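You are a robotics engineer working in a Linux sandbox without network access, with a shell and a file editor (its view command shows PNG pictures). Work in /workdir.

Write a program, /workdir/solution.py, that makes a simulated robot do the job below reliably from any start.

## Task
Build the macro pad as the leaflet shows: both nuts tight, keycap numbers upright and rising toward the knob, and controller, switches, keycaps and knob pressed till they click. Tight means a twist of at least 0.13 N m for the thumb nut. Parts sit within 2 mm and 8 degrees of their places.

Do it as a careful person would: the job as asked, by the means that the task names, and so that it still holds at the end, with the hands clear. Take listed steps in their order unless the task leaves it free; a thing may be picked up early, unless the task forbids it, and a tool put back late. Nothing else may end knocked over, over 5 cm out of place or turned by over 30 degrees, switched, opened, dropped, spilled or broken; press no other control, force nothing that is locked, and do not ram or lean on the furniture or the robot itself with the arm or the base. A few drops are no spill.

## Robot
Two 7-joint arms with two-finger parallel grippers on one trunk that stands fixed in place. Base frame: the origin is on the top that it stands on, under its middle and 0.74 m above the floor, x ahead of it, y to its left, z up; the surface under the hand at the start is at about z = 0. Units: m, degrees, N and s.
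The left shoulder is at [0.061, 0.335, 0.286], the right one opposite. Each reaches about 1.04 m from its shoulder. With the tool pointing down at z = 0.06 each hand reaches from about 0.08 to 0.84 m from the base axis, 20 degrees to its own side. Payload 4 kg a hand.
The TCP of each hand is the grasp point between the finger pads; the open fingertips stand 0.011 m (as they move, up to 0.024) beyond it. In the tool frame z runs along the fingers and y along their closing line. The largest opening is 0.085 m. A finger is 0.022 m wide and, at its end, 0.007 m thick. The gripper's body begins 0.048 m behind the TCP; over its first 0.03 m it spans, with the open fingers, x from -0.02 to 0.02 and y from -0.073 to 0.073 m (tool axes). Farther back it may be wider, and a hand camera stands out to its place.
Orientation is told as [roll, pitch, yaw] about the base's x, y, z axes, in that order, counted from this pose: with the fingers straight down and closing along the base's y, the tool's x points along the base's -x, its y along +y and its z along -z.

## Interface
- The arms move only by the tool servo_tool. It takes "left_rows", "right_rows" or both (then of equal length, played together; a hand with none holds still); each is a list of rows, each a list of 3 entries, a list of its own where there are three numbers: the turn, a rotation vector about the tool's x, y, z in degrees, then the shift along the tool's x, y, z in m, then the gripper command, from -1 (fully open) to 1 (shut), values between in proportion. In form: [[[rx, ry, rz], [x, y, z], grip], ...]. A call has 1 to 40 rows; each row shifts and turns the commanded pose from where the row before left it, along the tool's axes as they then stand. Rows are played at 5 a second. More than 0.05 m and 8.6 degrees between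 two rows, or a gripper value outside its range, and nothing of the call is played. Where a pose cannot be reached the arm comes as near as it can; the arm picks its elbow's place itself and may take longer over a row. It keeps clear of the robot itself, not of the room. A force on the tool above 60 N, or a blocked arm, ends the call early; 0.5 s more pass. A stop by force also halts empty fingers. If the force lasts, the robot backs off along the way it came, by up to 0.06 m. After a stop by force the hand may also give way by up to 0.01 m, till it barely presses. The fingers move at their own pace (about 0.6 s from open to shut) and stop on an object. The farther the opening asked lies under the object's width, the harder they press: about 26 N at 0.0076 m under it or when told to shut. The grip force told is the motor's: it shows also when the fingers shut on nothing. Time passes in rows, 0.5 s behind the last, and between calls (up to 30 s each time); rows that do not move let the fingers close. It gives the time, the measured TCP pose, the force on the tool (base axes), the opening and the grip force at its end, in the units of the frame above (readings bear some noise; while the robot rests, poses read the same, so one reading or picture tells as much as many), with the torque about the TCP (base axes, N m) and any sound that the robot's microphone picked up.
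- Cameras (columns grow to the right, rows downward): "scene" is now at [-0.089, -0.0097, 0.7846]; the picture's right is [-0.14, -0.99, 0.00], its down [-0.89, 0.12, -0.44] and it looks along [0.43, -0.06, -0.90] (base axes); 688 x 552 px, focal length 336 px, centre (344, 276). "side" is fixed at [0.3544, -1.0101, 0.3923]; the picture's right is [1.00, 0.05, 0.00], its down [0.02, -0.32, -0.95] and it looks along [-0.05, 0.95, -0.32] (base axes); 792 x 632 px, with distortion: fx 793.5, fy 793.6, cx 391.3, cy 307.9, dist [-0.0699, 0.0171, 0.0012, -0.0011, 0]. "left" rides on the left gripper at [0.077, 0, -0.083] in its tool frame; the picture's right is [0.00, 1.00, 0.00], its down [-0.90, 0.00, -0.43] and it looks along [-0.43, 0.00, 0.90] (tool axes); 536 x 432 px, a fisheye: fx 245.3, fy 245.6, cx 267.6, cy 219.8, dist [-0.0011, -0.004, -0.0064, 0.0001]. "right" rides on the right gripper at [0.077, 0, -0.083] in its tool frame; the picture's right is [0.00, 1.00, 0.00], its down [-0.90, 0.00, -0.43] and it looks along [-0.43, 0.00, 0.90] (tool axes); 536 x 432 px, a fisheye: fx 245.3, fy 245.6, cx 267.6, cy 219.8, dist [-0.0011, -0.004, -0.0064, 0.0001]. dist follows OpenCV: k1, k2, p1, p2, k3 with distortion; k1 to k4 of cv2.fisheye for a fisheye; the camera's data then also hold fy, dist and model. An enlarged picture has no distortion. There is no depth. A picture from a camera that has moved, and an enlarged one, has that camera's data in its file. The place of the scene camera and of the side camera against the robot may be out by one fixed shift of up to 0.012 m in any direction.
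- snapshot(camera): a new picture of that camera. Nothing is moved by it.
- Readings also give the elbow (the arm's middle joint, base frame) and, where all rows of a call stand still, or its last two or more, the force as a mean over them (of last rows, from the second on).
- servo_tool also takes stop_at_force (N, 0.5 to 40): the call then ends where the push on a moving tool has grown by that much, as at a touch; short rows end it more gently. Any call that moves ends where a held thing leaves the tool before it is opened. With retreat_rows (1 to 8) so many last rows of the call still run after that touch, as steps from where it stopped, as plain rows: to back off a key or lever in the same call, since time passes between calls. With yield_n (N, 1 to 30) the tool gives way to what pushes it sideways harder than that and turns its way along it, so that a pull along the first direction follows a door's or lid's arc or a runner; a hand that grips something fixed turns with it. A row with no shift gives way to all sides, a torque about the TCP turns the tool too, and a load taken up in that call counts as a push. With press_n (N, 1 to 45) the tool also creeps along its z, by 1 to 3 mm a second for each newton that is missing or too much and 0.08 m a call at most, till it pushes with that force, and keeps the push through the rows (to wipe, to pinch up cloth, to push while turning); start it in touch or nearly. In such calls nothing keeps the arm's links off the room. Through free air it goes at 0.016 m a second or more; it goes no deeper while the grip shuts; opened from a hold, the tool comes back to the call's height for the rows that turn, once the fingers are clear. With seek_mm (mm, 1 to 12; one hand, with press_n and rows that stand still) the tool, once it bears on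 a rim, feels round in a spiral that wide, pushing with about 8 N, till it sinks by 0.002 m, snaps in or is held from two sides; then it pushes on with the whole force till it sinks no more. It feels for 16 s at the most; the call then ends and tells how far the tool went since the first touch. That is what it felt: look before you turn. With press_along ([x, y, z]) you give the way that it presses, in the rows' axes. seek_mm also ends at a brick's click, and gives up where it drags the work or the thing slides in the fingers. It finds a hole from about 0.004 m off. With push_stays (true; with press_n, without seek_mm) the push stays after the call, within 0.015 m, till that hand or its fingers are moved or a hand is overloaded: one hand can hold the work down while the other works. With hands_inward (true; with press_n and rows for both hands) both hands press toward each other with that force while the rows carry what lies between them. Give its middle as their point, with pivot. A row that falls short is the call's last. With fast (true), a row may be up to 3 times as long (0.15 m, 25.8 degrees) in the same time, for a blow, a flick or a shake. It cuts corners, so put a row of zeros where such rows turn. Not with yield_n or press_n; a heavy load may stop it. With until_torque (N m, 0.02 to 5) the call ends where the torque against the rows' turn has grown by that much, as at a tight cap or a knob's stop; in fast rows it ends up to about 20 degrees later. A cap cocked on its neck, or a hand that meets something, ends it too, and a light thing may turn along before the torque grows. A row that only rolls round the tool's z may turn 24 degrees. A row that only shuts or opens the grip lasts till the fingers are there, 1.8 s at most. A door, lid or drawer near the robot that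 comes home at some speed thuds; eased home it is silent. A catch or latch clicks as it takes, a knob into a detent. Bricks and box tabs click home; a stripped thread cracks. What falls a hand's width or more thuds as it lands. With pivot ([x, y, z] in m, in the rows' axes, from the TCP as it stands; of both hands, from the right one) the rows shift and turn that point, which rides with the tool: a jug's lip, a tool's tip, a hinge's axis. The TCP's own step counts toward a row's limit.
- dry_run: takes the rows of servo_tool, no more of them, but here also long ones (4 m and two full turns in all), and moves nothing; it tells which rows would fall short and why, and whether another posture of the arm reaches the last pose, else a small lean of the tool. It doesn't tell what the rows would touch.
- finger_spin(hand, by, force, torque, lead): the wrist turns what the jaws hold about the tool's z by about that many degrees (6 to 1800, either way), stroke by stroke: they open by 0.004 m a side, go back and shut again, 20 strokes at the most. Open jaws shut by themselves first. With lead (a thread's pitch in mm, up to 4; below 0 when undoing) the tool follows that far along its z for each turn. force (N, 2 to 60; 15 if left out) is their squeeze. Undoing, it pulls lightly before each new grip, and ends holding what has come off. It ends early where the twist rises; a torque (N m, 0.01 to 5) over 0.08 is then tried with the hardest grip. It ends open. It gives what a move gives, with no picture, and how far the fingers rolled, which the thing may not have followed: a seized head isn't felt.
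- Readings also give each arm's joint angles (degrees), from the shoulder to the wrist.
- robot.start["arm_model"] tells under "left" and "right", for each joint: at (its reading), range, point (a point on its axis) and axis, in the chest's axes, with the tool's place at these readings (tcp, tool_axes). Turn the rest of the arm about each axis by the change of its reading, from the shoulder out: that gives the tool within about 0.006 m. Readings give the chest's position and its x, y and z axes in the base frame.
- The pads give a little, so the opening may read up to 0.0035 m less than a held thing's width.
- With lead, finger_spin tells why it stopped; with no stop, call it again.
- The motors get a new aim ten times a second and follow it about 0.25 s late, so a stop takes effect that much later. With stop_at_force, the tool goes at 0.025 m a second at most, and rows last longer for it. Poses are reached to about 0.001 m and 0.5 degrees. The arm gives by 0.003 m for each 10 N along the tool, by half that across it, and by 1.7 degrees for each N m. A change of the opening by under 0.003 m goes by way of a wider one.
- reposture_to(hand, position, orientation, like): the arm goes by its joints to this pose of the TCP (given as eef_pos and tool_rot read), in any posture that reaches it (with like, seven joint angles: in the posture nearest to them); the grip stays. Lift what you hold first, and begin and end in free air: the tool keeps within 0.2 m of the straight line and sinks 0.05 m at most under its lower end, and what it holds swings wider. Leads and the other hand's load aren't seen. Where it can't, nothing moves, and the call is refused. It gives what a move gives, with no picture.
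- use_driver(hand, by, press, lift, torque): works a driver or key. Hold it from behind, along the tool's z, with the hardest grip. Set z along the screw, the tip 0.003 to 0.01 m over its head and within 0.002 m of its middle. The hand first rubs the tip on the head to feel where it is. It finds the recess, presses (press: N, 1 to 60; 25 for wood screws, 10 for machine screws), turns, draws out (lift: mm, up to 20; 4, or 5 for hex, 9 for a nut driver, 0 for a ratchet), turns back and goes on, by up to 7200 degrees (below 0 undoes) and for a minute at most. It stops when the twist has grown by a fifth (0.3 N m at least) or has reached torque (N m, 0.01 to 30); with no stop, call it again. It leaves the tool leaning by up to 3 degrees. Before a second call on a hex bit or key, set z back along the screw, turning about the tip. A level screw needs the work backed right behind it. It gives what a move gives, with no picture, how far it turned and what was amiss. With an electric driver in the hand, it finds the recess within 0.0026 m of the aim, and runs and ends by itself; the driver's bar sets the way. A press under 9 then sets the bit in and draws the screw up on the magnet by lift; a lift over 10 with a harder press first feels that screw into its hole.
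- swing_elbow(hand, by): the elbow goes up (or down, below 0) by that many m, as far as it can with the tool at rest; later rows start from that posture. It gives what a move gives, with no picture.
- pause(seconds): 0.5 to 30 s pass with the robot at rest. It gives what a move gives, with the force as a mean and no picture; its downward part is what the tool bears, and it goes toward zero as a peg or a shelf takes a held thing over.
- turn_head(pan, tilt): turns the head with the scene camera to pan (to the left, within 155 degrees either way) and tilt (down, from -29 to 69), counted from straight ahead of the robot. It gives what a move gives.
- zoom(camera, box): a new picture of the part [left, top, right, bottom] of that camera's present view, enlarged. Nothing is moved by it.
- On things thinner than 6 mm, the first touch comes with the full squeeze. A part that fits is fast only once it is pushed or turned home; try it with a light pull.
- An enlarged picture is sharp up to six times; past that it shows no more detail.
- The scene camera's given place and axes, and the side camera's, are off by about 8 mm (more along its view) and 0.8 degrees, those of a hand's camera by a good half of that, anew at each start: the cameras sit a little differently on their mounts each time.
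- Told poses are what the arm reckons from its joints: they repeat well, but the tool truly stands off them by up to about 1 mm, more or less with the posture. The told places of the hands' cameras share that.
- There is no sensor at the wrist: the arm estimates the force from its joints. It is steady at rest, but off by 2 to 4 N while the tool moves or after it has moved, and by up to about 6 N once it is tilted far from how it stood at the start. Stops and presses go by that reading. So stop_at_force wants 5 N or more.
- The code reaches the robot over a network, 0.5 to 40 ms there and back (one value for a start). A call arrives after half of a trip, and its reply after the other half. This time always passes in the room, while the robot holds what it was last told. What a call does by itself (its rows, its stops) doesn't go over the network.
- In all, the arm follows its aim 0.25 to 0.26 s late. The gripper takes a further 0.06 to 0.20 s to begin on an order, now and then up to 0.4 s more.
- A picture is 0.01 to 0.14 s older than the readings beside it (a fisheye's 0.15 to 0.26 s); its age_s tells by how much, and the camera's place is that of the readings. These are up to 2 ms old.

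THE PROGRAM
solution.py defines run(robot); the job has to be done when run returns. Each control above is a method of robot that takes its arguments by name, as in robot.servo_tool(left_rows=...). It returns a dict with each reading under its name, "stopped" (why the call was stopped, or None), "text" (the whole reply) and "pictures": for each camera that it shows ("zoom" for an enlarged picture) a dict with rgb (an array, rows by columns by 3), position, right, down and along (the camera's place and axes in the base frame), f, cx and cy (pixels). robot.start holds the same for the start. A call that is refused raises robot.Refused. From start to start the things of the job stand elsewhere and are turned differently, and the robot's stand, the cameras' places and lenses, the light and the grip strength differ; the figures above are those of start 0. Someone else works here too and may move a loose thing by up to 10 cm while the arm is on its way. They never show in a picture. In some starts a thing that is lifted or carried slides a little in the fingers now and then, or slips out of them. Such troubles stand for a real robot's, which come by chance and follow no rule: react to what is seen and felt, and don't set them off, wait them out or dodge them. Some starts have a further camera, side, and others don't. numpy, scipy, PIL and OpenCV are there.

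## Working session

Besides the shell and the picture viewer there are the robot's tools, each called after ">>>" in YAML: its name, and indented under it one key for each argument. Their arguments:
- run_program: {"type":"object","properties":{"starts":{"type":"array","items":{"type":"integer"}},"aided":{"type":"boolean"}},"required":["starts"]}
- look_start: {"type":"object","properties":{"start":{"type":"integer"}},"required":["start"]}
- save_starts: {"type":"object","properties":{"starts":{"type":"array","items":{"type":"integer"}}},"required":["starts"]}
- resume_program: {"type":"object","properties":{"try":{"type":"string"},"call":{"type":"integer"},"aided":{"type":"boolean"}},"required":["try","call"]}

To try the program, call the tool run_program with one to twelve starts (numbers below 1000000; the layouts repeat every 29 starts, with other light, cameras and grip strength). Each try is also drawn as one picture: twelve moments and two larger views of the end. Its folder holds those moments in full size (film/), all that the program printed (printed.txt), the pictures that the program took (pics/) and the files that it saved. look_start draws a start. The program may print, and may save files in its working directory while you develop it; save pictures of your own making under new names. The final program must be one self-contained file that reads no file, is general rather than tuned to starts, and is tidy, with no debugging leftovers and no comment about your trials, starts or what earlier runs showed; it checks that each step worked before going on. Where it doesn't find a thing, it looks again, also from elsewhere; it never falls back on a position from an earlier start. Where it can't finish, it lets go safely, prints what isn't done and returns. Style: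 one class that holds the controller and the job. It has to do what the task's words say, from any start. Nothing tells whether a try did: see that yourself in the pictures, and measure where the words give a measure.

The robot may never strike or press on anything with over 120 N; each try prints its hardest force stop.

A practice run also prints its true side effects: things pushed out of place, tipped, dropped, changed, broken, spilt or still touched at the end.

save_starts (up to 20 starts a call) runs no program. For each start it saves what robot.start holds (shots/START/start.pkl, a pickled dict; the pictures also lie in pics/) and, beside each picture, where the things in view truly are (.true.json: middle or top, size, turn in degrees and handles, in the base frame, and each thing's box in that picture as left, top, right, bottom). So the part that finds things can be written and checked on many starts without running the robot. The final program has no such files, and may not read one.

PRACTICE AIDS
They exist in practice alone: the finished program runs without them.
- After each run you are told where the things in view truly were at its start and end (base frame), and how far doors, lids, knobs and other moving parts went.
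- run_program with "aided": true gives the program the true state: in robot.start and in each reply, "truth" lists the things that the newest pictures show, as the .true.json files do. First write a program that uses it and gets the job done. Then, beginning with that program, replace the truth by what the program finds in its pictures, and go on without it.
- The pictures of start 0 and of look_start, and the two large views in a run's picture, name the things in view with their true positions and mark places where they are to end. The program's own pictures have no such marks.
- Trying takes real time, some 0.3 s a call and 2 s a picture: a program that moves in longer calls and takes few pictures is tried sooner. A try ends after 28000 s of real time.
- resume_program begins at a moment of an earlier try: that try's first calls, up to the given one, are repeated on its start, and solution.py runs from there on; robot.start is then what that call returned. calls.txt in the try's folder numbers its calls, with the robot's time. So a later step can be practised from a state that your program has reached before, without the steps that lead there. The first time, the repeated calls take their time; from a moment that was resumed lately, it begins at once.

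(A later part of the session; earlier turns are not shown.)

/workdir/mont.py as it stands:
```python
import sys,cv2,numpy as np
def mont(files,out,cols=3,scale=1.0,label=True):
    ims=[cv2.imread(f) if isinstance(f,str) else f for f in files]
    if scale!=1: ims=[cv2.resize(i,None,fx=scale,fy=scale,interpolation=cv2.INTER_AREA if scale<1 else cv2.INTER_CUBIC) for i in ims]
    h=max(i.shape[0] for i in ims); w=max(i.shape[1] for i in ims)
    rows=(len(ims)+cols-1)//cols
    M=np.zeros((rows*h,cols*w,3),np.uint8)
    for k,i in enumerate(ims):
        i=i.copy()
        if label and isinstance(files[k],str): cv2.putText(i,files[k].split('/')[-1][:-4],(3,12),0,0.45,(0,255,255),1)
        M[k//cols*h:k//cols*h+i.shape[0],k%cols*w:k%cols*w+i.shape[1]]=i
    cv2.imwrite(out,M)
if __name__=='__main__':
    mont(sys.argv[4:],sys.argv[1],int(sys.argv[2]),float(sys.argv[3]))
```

>>> run_program:
  starts: [291,293,296,298,299,302,304,307,309,312]

```text
start 291: the program ran to its end; ended at 3603 s after 1806 calls; force stops 0; side effects: none; picture: runs/059_start291/film.png
truly, at the start (base frame, m): macro pad base middle [0.292, -0.004, 0.017], turned -84.0 degrees; circuit board middle [0.199, 0.134, 0.011], turned 88.0 degrees; switch plate middle [0.403, -0.092, 0.014], turned -103.0 degrees; thumb nut middle [0.282, -0.173, 0.006], turned -90.0 degrees; thumb nut middle [0.403, -0.266, 0.006], turned 112.0 degrees; blue controller middle [0.266, 0.374, 0.006], turned 22.0 degrees; key switch middle [0.435, 0.047, 0.008], turned 34.0 degrees; key switch middle [0.197, -0.128, 0.008], turned -54.0 degrees; key switch middle [0.347, 0.228, 0.02], turned -16.0 degrees; key switch middle [0.355, 0.411, 0.008], turned -17.0 degrees; key switch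 middle [0.165, -0.053, 0.008], turned 132.0 degrees; key switch middle [0.462, 0.307, 0.008], turned -46.0 degrees; red keycap middle [0.218, -0.22, 0.006], turned -86.0 degrees; orange keycap middle [0.275, -0.291, 0.006], turned -87.0 degrees; yellow keycap middle [0.425, -0.227, 0.006], turned -85.0 degrees; green keycap middle [0.258, -0.343, 0.006], turned 92.0 degrees
truly, at the end (base frame, m): 
Cannot go on: the switch is nowhere to be seen.
Not fitted: switch, keycap F1, keycap F2, keycap F3, keycap F4, keycap F5, keycap F6, knob.

start 293: the program ran to its end; ended at 1556 s after 1083 calls; force stops 0; side effects: none; picture: runs/059_start293/film.png
truly, at the start (base frame, m): macro pad base middle [0.247, -0.039, 0.017], turned -87.0 degrees; circuit board middle [0.358, 0.11, 0.023], turned -75.0 degrees; switch plate middle [0.375, -0.168, 0.014], turned -94.0 degrees; thumb nut middle [0.206, -0.484, 0.006], turned 141.0 degrees; thumb nut middle [0.163, -0.345, 0.006], turned -38.0 degrees; blue controller middle [0.082, 0.076, 0.006], turned -63.0 degrees; key switch middle [0.178, -0.06, 0.008], turned 117.0 degrees; key switch middle [0.123, 0.258, 0.008], turned -22.0 degrees; key switch middle [0.216, 0.303, 0.008], turned 102.0 degrees; key switch middle [0.437, 0.255, 0.008], turned 80.0 degrees; key switch middle [0.498, 0.288, 0.008], turned -175.0 degrees; key switch middle [0.069, 0.157, 0.008], turned -90.0 degrees; red keycap middle [0.342, -0.291, 0.006], turned -92.0 degrees; orange keycap middle [0.153, -0.301, 0.006], turned 31.0 degrees; yellow keycap middle [0.232, -0.37, 0.006], turned -112.0 degrees; green keycap middle [0.315, -0.085, 0.006], turned 169.0 degrees
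truly, at the end (base frame, m): macro pad base middle [0.246, -0.039, 0.017], turned -84.0 degrees; circuit board middle [0.246, -0.039, 0.029], turned -84.0 degrees; switch plate middle [0.245, -0.038, 0.022], turned -84.0 degrees; thumb nut middle [0.258, -0.114, 0.03], turned 123.0 degrees; thumb nut middle [0.243, 0.037, 0.03], turned -75.0 degrees; blue controller middle [0.235, 0.073, 0.026], turned -84.0 degrees; key switch middle [0.336, -0.022, 0.008], turned 29.0 degrees; key switch middle [0.123, 0.258, 0.008], turned -22.0 degrees; key switch middle [0.216, 0.303, 0.008], turned 102.0 degrees; key switch middle [0.437, 0.255, 0.008], turned 80.0 degrees; key switch middle [0.235, 0.008, 0.026], turned -174.0 degrees; key switch middle [0.241, -0.01, 0.026], turned 94.0 degrees; red keycap middle [0.342, -0.291, 0.006], turned -92.0 degrees; orange keycap middle [0.153, -0.301, 0.006], turned 31.0 degrees; yellow keycap middle [0.232, -0.37, 0.006], turned -112.0 degrees; green keycap middle [0.315, -0.085, 0.006], turned 169.0 degrees
Cannot go on: the switch would not go into its place.
Not fitted: switch, switch, switch, switch, switch, keycap F1, keycap F2, keycap F3, keycap F4, keycap F5, keycap F6, knob.

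start 296: the program ran to its end; ended at 1403 s after 1071 calls; force stops 0; side effects: none; picture: runs/059_start296/film.png
truly, at the start (base frame, m): macro pad base middle [0.281, 0.083, 0.017], turned -91.0 degrees; circuit board middle [0.434, 0.241, 0.023], turned -77.0 degrees; switch plate middle [0.444, -0.025, 0.014], turned -112.0 degrees; thumb nut middle [0.374, -0.257, 0.006], turned 56.0 degrees; thumb nut middle [0.489, -0.22, 0.006], turned 46.0 degrees; blue controller middle [0.172, 0.264, 0.006], turned -119.0 degrees; key switch middle [0.546, 0.395, 0.008], turned -14.0 degrees; key switch middle [0.332, 0.374, 0.02], turned -121.0 degrees; key switch middle [0.319, 0.283, 0.008], turned 37.0 degrees; key switch middle [0.222, 0.164, 0.008], turned -144.0 degrees; key switch middle [0.222, 0.3, 0.008], turned -30.0 degrees; key switch middle [0.341, 0.511, 0.008], turned 168.0 degrees; red keycap middle [0.283, -0.188, 0.006], turned -86.0 degrees; orange keycap middle [0.237, -0.18, 0.006], turned 51.0 degrees; yellow keycap middle [0.35, -0.203, 0.006], turned -105.0 degrees; green keycap middle [0.513, -0.274, 0.006], turned -32.0 degrees
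truly, at the end (base frame, m): macro pad base middle [0.276, 0.087, 0.017], turned -92.0 degrees; circuit board middle [0.276, 0.087, 0.029], turned -92.0 degrees; switch plate middle [0.276, 0.086, 0.022], turned -92.0 degrees; thumb nut middle [0.284, 0.162, 0.03], turned 41.0 degrees; thumb nut middle [0.278, 0.011, 0.03], turned 59.0 degrees; blue controller middle [0.281, 0.199, 0.026], turned -92.0 degrees; key switch middle [0.278, 0.058, 0.026], turned -92.0 degrees; key switch middle [0.282, 0.077, 0.026], turned -92.0 degrees; key switch middle [0.272, 0.039, 0.026], turned -92.0 degrees; key switch middle [0.275, 0.115, 0.026], turned 88.0 degrees; key switch middle [0.279, 0.096, 0.026], turned -92.0 degrees; key switch middle [0.272, 0.134, 0.026], turned 87.0 degrees; red keycap middle [0.272, 0.134, 0.037], turned -92.0 degrees; orange keycap middle [0.275, 0.115, 0.037], turned -92.0 degrees; yellow keycap middle [0.279, 0.096, 0.037], turned -92.0 degrees; green keycap middle [0.282, 0.077, 0.037], turned -92.0 degrees
The macro pad is built.

start 298: the program ran to its end; ended at 1482 s after 1128 calls; force stops 0; side effects: none; picture: runs/059_start298/film.png
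truly, at the start (base frame, m): macro pad base middle [0.22, 0.137, 0.017], turned 7.0 degrees; circuit board middle [0.399, 0.169, 0.023], turned -90.0 degrees; switch plate middle [0.4, -0.107, 0.014], turned -79.0 degrees; thumb nut middle [0.399, -0.324, 0.006], turned 90.0 degrees; thumb nut middle [0.144, -0.326, 0.006], turned 99.0 degrees; blue controller middle [0.459, 0.329, 0.006], turned -44.0 degrees; key switch middle [0.489, 0.236, 0.008], turned 102.0 degrees; key switch middle [0.352, 0.368, 0.008], turned -170.0 degrees; key switch middle [0.215, 0.221, 0.008], turned 81.0 degrees; key switch middle [0.335, -0.014, 0.008], turned 120.0 degrees; key switch middle [0.283, 0.311, 0.02], turned -49.0 degrees; key switch middle [0.262, 0.368, 0.008], turned 102.0 degrees; red keycap middle [0.258, -0.176, 0.006], turned -53.0 degrees; orange keycap middle [0.372, -0.401, 0.006], turned 24.0 degrees; yellow keycap middle [0.36, -0.326, 0.006], turned -96.0 degrees; green keycap middle [0.189, -0.031, 0.006], turned 5.0 degrees
truly, at the end (base frame, m): macro pad base middle [0.219, 0.137, 0.017], turned 7.0 degrees; circuit board middle [0.219, 0.138, 0.029], turned 7.0 degrees; switch plate middle [0.22, 0.138, 0.022], turned 7.0 degrees; thumb nut middle [0.143, 0.134, 0.03], turned -20.0 degrees; thumb nut middle [0.294, 0.151, 0.03], turned 41.0 degrees; blue controller middle [0.108, 0.125, 0.026], turned 6.0 degrees; key switch middle [0.173, 0.127, 0.026], turned -173.0 degrees; key switch middle [0.267, 0.141, 0.026], turned 6.0 degrees; key switch middle [0.191, 0.133, 0.026], turned 7.0 degrees; key switch middle [0.21, 0.14, 0.026], turned 7.0 degrees; key switch middle [0.248, 0.144, 0.026], turned -83.0 degrees; key switch middle [0.228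, 0.145, 0.026], turned -172.0 degrees; red keycap middle [0.173, 0.127, 0.037], turned 6.0 degrees; orange keycap middle [0.191, 0.133, 0.037], turned 7.0 degrees; yellow keycap middle [0.21, 0.14, 0.037], turned 6.0 degrees; green keycap middle [0.228, 0.145, 0.037], turned 7.0 degrees
The macro pad is built.

start 299: the program ran to its end; ended at 1724 s after 1277 calls; force stops 0; side effects: none; picture: runs/059_start299/film.png
truly, at the start (base frame, m): macro pad base middle [0.292, 0.124, 0.017], turned -94.0 degrees; circuit board middle [0.372, 0.279, 0.023], turned -90.0 degrees; switch plate middle [0.408, 0.013, 0.014], turned -102.0 degrees; thumb nut middle [0.192, 0.145, 0.006], turned -162.0 degrees; thumb nut middle [0.154, -0.26, 0.006], turned -2.0 degrees; blue controller middle [0.464, 0.246, 0.006], turned -2.0 degrees; key switch middle [0.469, 0.12, 0.008], turned -14.0 degrees; key switch middle [0.09, 0.4, 0.008], turned 103.0 degrees; key switch middle [0.284, 0.565, 0.008], turned -77.0 degrees; key switch middle [0.221, 0.215, 0.008], turned 71.0 degrees; key switch middle [0.118, 0.21, 0.008], turned -23.0 degrees; key switch middle [0.191, 0.043, 0.008], turned -120.0 degrees; red keycap middle [0.245, -0.068, 0.006], turned -81.0 degrees; orange keycap middle [0.247, -0.299, 0.006], turned -151.0 degrees; yellow keycap middle [0.281, -0.191, 0.006], turned -102.0 degrees; green keycap middle [0.308, -0.245, 0.006], turned -175.0 degrees
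truly, at the end (base frame, m): macro pad base middle [0.289, 0.124, 0.017], turned -96.0 degrees; circuit board middle [0.289, 0.124, 0.029], turned -96.0 degrees; switch plate middle [0.29, 0.124, 0.022], turned -96.0 degrees; thumb nut middle [0.303, 0.199, 0.03], turned -26.0 degrees; thumb nut middle [0.286, 0.048, 0.03], turned 30.0 degrees; blue controller middle [0.302, 0.235, 0.026], turned -96.0 degrees; key switch middle [0.294, 0.114, 0.026], turned -97.0 degrees; key switch middle [0.282, 0.077, 0.026], turned -96.0 degrees; key switch middle [0.289, 0.172, 0.026], turned -97.0 degrees; key switch middle [0.294, 0.133, 0.026], turned 84.0 degrees; key switch middle [0.291, 0.152, 0.026], turned -96.0 degrees; key switch middle [0.289, 0.095, 0.026], turned -97.0 degrees; red keycap middle [0.289, 0.172, 0.037], turned -96.0 degrees; orange keycap middle [0.291, 0.152, 0.037], turned -96.0 degrees; yellow keycap middle [0.294, 0.133, 0.037], turned -96.0 degrees; green keycap middle [0.294, 0.114, 0.037], turned -96.0 degrees
The macro pad is built.

start 302: the program ran to its end; ended at 1490 s after 1171 calls; force stops 0; side effects: none; picture: runs/059_start302/film.png
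truly, at the start (base frame, m): macro pad base middle [0.185, 0.079, 0.017], turned -90.0 degrees; circuit board middle [0.464, 0.441, 0.011], turned -2.0 degrees; switch plate middle [0.356, 0.056, 0.014], turned -81.0 degrees; thumb nut middle [0.302, -0.203, 0.006], turned 178.0 degrees; thumb nut middle [0.23, -0.242, 0.006], turned 69.0 degrees; blue controller middle [0.266, 0.586, 0.006], turned 11.0 degrees; key switch middle [0.139, 0.272, 0.008], turned 153.0 degrees; key switch middle [0.258, 0.242, 0.008], turned -55.0 degrees; key switch middle [0.312, 0.226, 0.008], turned 160.0 degrees; key switch middle [0.062, 0.223, 0.008], turned 89.0 degrees; key switch middle [0.185, 0.301, 0.008], turned 75.0 degrees; key switch middle [0.255, 0.165, 0.008], turned 143.0 degrees; red keycap middle [0.282, 0.022, 0.006], turned -50.0 degrees; orange keycap middle [0.273, 0.155, 0.006], turned 62.0 degrees; yellow keycap middle [0.319, -0.095, 0.006], turned -106.0 degrees; green keycap middle [0.098, 0.179, 0.006], turned 163.0 degrees
truly, at the end (base frame, m): macro pad base middle [0.173, 0.069, 0.017], turned -91.0 degrees; circuit board middle [0.173, 0.07, 0.029], turned -91.0 degrees; switch plate middle [0.173, 0.07, 0.022], turned -91.0 degrees; thumb nut middle [0.176, -0.007, 0.03], turned 169.0 degrees; thumb nut middle [0.18, 0.145, 0.03], turned -6.0 degrees; blue controller middle [0.176, 0.182, 0.026], turned -92.0 degrees; key switch middle [0.172, 0.098, 0.026], turned -93.0 degrees; key switch middle [0.179, 0.06, 0.026], turned -91.0 degrees; key switch middle [0.168, 0.117, 0.026], turned 89.0 degrees; key switch middle [0.176, 0.079, 0.026], turned -91.0 degrees; key switch middle [0.175, 0.041, 0.026], turned 90.0 degrees; key switch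 middle [0.17, 0.022, 0.026], turned 88.0 degrees; red keycap middle [0.168, 0.117, 0.037], turned -92.0 degrees; orange keycap middle [0.172, 0.098, 0.037], turned -93.0 degrees; yellow keycap middle [0.176, 0.079, 0.037], turned -91.0 degrees; green keycap middle [0.179, 0.06, 0.037], turned -91.0 degrees
The macro pad is built.

start 304: the program ran to its end; ended at 1550 s after 1147 calls; force stops 0; side effects: none; picture: runs/059_start304/film.png
truly, at the start (base frame, m): macro pad base middle [0.264, 0.093, 0.017], turned -94.0 degrees; circuit board middle [0.353, 0.215, 0.023], turned -90.0 degrees; switch plate middle [0.38, -0.087, 0.014], turned -103.0 degrees; thumb nut middle [0.366, -0.288, 0.006], turned 59.0 degrees; thumb nut middle [0.02, -0.149, 0.006], turned -129.0 degrees; blue controller middle [0.384, 0.464, 0.006], turned -172.0 degrees; key switch middle [0.197, 0.07, 0.008], turned -158.0 degrees; key switch middle [0.456, 0.332, 0.008], turned 46.0 degrees; key switch middle [0.244, 0.347, 0.017], turned 116.0 degrees; key switch middle [0.386, 0.027, 0.008], turned 131.0 degrees; key switch middle [0.181, 0.384, 0.008], turned 153.0 degrees; key switch middle [0.287, -0.082, 0.008], turned 70.0 degrees; red keycap middle [0.185, -0.232, 0.006], turned -96.0 degrees; orange keycap middle [0.159, -0.297, 0.006], turned -53.0 degrees; yellow keycap middle [0.187, -0.151, 0.006], turned -64.0 degrees; green keycap middle [0.229, -0.108, 0.006], turned 124.0 degrees
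truly, at the end (base frame, m): macro pad base middle [0.264, 0.092, 0.017], turned -96.0 degrees; circuit board middle [0.264, 0.092, 0.029], turned -96.0 degrees; switch plate middle [0.264, 0.092, 0.022], turned -96.0 degrees; thumb nut middle [0.277, 0.167, 0.03], turned 74.0 degrees; thumb nut middle [0.261, 0.016, 0.03], turned -132.0 degrees; blue controller middle [0.276, 0.204, 0.026], turned -97.0 degrees; key switch middle [0.265, 0.121, 0.026], turned -96.0 degrees; key switch middle [0.256, 0.045, 0.026], turned -96.0 degrees; key switch middle [0.263, 0.064, 0.026], turned 84.0 degrees; key switch middle [0.263, 0.14, 0.026], turned 84.0 degrees; key switch middle [0.269, 0.082, 0.026], turned -95.0 degrees; key switch middle [0.268, 0.101, 0.026], turned 83.0 degrees; red keycap middle [0.263, 0.14, 0.037], turned -96.0 degrees; orange keycap middle [0.265, 0.121, 0.037], turned -96.0 degrees; yellow keycap middle [0.268, 0.101, 0.037], turned -96.0 degrees; green keycap middle [0.269, 0.082, 0.037], turned -96.0 degrees
The macro pad is built.

start 307: the program ran to its end; ended at 1841 s after 1289 calls; force stops 0; side effects: none; picture: runs/059_start307/film.png
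truly, at the start (base frame, m): macro pad base middle [0.253, 0.078, 0.017], turned -93.0 degrees; circuit board middle [0.353, 0.215, 0.023], turned -90.0 degrees; switch plate middle [0.358, -0.08, 0.014], turned -78.0 degrees; thumb nut middle [0.334, -0.256, 0.006], turned -46.0 degrees; thumb nut middle [0.408, -0.247, 0.006], turned -46.0 degrees; blue controller middle [0.185, 0.435, 0.006], turned 63.0 degrees; key switch middle [0.077, 0.264, 0.008], turned -102.0 degrees; key switch middle [0.188, 0.222, 0.008], turned -133.0 degrees; key switch middle [0.424, 0.187, 0.008], turned 59.0 degrees; key switch middle [0.133, 0.104, 0.008], turned 28.0 degrees; key switch middle [0.167, 0.338, 0.008], turned 61.0 degrees; key switch middle [0.482, 0.281, 0.008], turned 104.0 degrees; red keycap middle [0.23, -0.109, 0.006], turned -88.0 degrees; orange keycap middle [0.202, -0.241, 0.006], turned -153.0 degrees; yellow keycap middle [0.331, -0.198, 0.006], turned -109.0 degrees; green keycap middle [0.175, -0.058, 0.006], turned 75.0 degrees
truly, at the end (base frame, m): macro pad base middle [0.247, 0.081, 0.017], turned -94.0 degrees; circuit board middle [0.247, 0.081, 0.029], turned -94.0 degrees; switch plate middle [0.247, 0.081, 0.022], turned -94.0 degrees; thumb nut middle [0.257, 0.157, 0.03], turned -124.0 degrees; thumb nut middle [0.247, 0.005, 0.03], turned -171.0 degrees; blue controller middle [0.255, 0.193, 0.026], turned -93.0 degrees; key switch middle [0.244, 0.129, 0.026], turned -94.0 degrees; key switch middle [0.251, 0.09, 0.026], turned 85.0 degrees; key switch middle [0.242, 0.033, 0.026], turned 86.0 degrees; key switch middle [0.253, 0.071, 0.026], turned -94.0 degrees; key switch middle [0.248, 0.052, 0.026], turned 86.0 degrees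; key switch middle [0.247, 0.109, 0.026], turned 86.0 degrees; red keycap middle [0.244, 0.129, 0.037], turned -93.0 degrees; orange keycap middle [0.247, 0.109, 0.037], turned -94.0 degrees; yellow keycap middle [0.251, 0.09, 0.037], turned -93.0 degrees; green keycap middle [0.253, 0.071, 0.037], turned -94.0 degrees
The macro pad is built.

start 309: the program ran to its end; ended at 1541 s after 1139 calls; force stops 0; side effects: none; picture: runs/059_start309/film.png
truly, at the start (base frame, m): macro pad base middle [0.309, 0.012, 0.017], turned -86.0 degrees; circuit board middle [0.396, 0.161, 0.023], turned -88.0 degrees; switch plate middle [0.431, -0.087, 0.014], turned -87.0 degrees; thumb nut middle [0.211, -0.09, 0.006], turned 62.0 degrees; thumb nut middle [0.493, -0.244, 0.006], turned -168.0 degrees; blue controller middle [0.145, 0.378, 0.006], turned -17.0 degrees; key switch middle [0.507, 0.462, 0.008], turned -69.0 degrees; key switch middle [0.191, 0.071, 0.008], turned -77.0 degrees; key switch middle [0.491, 0.302, 0.008], turned -104.0 degrees; key switch middle [0.319, 0.29, 0.007], turned -53.0 degrees; key switch middle [0.243, 0.103, 0.008], turned -112.0 degrees; key switch middle [0.464, 0.125, 0.008], turned 103.0 degrees; red keycap middle [0.36, -0.276, 0.006], turned -120.0 degrees; orange keycap middle [0.139, -0.023, 0.006], turned 73.0 degrees; yellow keycap middle [0.417, -0.21, 0.006], turned -61.0 degrees; green keycap middle [0.432, -0.382, 0.006], turned -155.0 degrees
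truly, at the end (base frame, m): macro pad base middle [0.312, 0.014, 0.017], turned -84.0 degrees; circuit board middle [0.311, 0.014, 0.029], turned -83.0 degrees; switch plate middle [0.311, 0.014, 0.022], turned -83.0 degrees; thumb nut middle [0.308, 0.09, 0.03], turned 22.0 degrees; thumb nut middle [0.325, -0.061, 0.03], turned -160.0 degrees; blue controller middle [0.299, 0.126, 0.026], turned -83.0 degrees; key switch middle [0.313, 0.024, 0.026], turned -83.0 degrees; key switch middle [0.315, -0.034, 0.026], turned -82.0 degrees; key switch middle [0.306, 0.042, 0.026], turned -84.0 degrees; key switch middle [0.318, 0.005, 0.026], turned 7.0 degrees; key switch middle [0.317, -0.014, 0.026], turned -83.0 degrees; key switch middle [0.3, 0.061, 0.026], turned 97.0 degrees; red keycap middle [0.3, 0.061, 0.037], turned -82.0 degrees; orange keycap middle [0.306, 0.042, 0.037], turned -84.0 degrees; yellow keycap middle [0.313, 0.024, 0.037], turned -83.0 degrees; green keycap middle [0.318, 0.005, 0.037], turned -83.0 degrees
The macro pad is built.

start 312: the program ran to its end; ended at 2171 s after 1376 calls; force stops 0; side effects: none; picture: runs/059_start312/film.png
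truly, at the start (base frame, m): macro pad base middle [0.325, 0.451, 0.017], turned -148.0 degrees; circuit board middle [0.53, 0.23, 0.023], turned -133.0 degrees; switch plate middle [0.388, 0.036, 0.014], turned -108.0 degrees; thumb nut middle [0.365, 0.187, 0.006], turned -24.0 degrees; thumb nut middle [0.072, -0.042, 0.006], turned 39.0 degrees; blue controller middle [0.429, 0.597, 0.006], turned 145.0 degrees; key switch middle [0.537, 0.391, 0.008], turned 116.0 degrees; key switch middle [0.203, 0.192, 0.008], turned -22.0 degrees; key switch middle [0.75, 0.44, 0.008], turned 66.0 degrees; key switch middle [0.746, 0.248, 0.008], turned -116.0 degrees; key switch middle [0.493, 0.385, 0.007], turned 115.0 degrees; key switch middle [0.492, 0.439, 0.008], turned 165.0 degrees; red keycap middle [0.102, 0.061, 0.006], turned -106.0 degrees; orange keycap middle [0.119, -0.124, 0.006], turned 175.0 degrees; yellow keycap middle [0.235, 0.01, 0.006], turned -141.0 degrees; green keycap middle [0.063, -0.089, 0.006], turned -142.0 degrees
truly, at the end (base frame, m): macro pad base middle [0.327, 0.45, 0.017], turned -149.0 degrees; circuit board middle [0.327, 0.45, 0.029], turned -149.0 degrees; switch plate middle [0.327, 0.449, 0.022], turned -149.0 degrees; thumb nut middle [0.394, 0.485, 0.03], turned 12.0 degrees; thumb nut middle [0.264, 0.406, 0.03], turned 30.0 degrees; blue controller middle [0.423, 0.507, 0.026], turned -149.0 degrees; key switch middle [0.336, 0.452, 0.026], turned -149.0 degrees; key switch middle [0.304, 0.432, 0.026], turned -59.0 degrees; key switch middle [0.285, 0.426, 0.026], turned 30.0 degrees; key switch middle [0.35, 0.466, 0.026], turned 31.0 degrees; key switch middle [0.322, 0.439, 0.026], turned 121.0 degrees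; key switch middle [0.364, 0.479, 0.026], turned 31.0 degrees; red keycap middle [0.364, 0.479, 0.037], turned -149.0 degrees; orange keycap middle [0.35, 0.466, 0.037], turned -149.0 degrees; yellow keycap middle [0.336, 0.452, 0.037], turned -149.0 degrees; green keycap middle [0.322, 0.439, 0.037], turned -149.0 degrees
The macro pad is built.
```

```bash
cd /workdir; md5sum solution.py /tmp/final_059.py; python3 mont.py /tmp/f1.png 6 0.45 $(ls runs/059_start293/pics/*_zoom.png | sort -V | awk -F/ '{n=$NF+0} n>=480 && n<=740' | awk 'NR%2==0' | head -30); python3 mont.py /tmp/f2.png 2 0.55 runs/059_start291/film.png runs/059_start312/film.png
```

```text
53a61c2d7d6f32a8177961cafeea300a  solution.py
53a61c2d7d6f32a8177961cafeea300a  /tmp/final_059.py
```

View /tmp/f1.png

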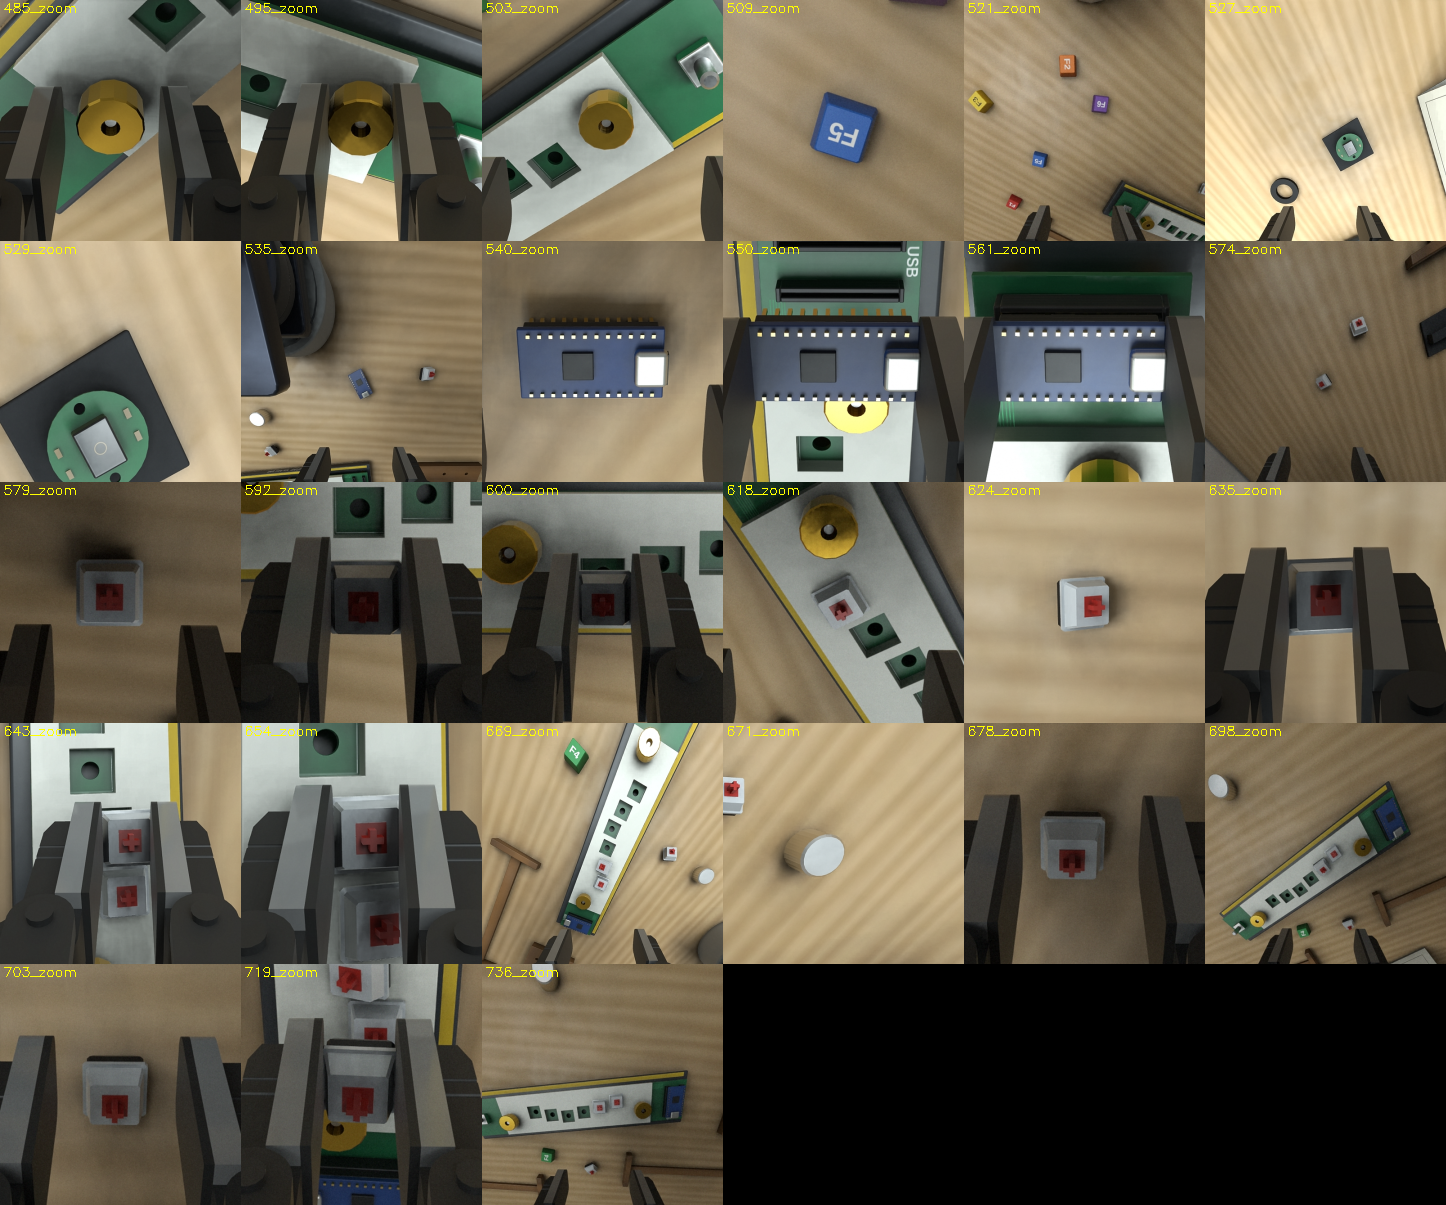

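View /workdir/runs/059_start291/film.png

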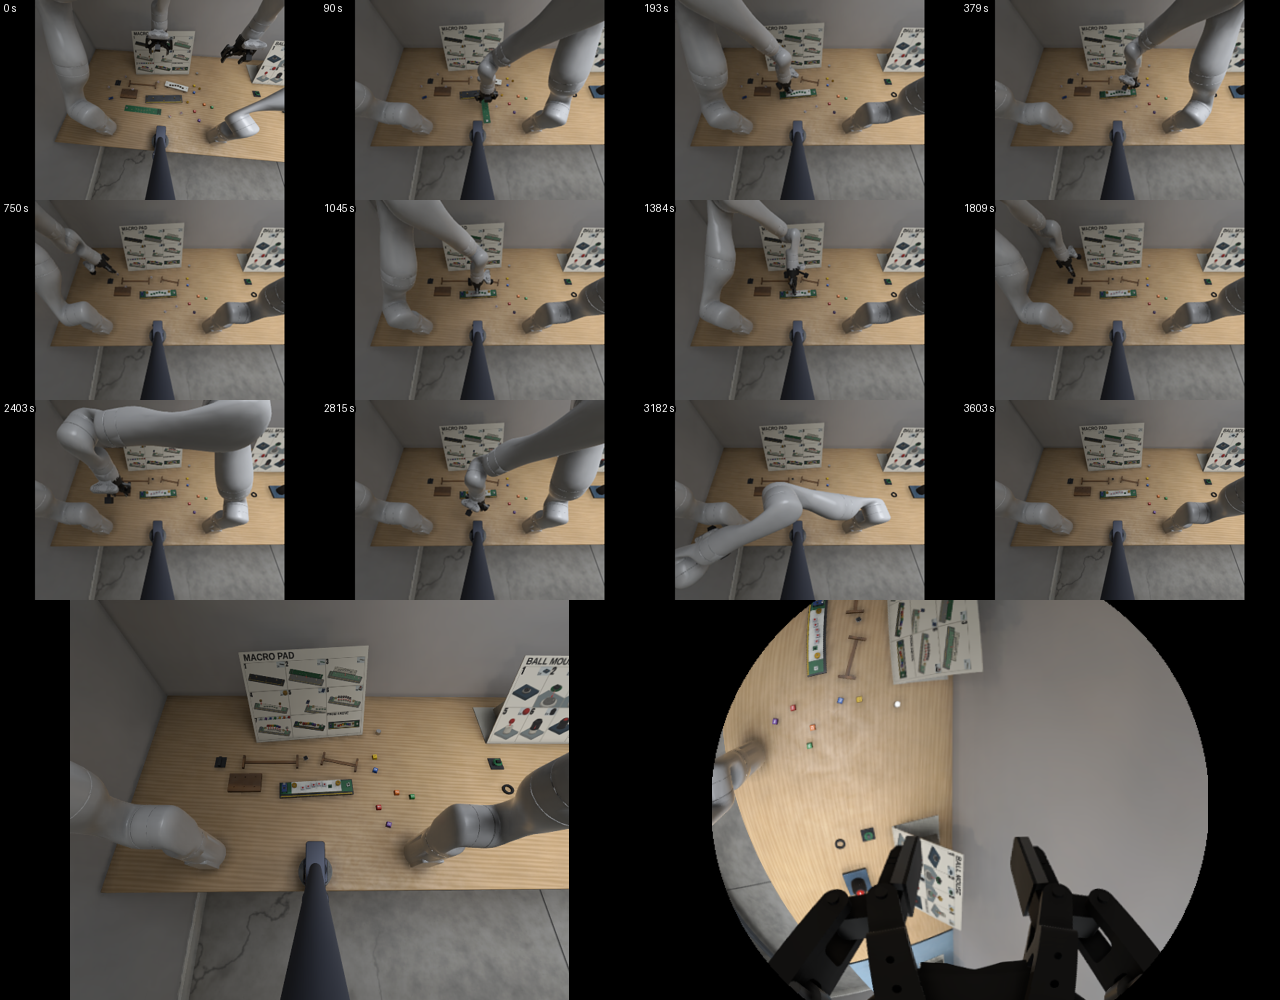

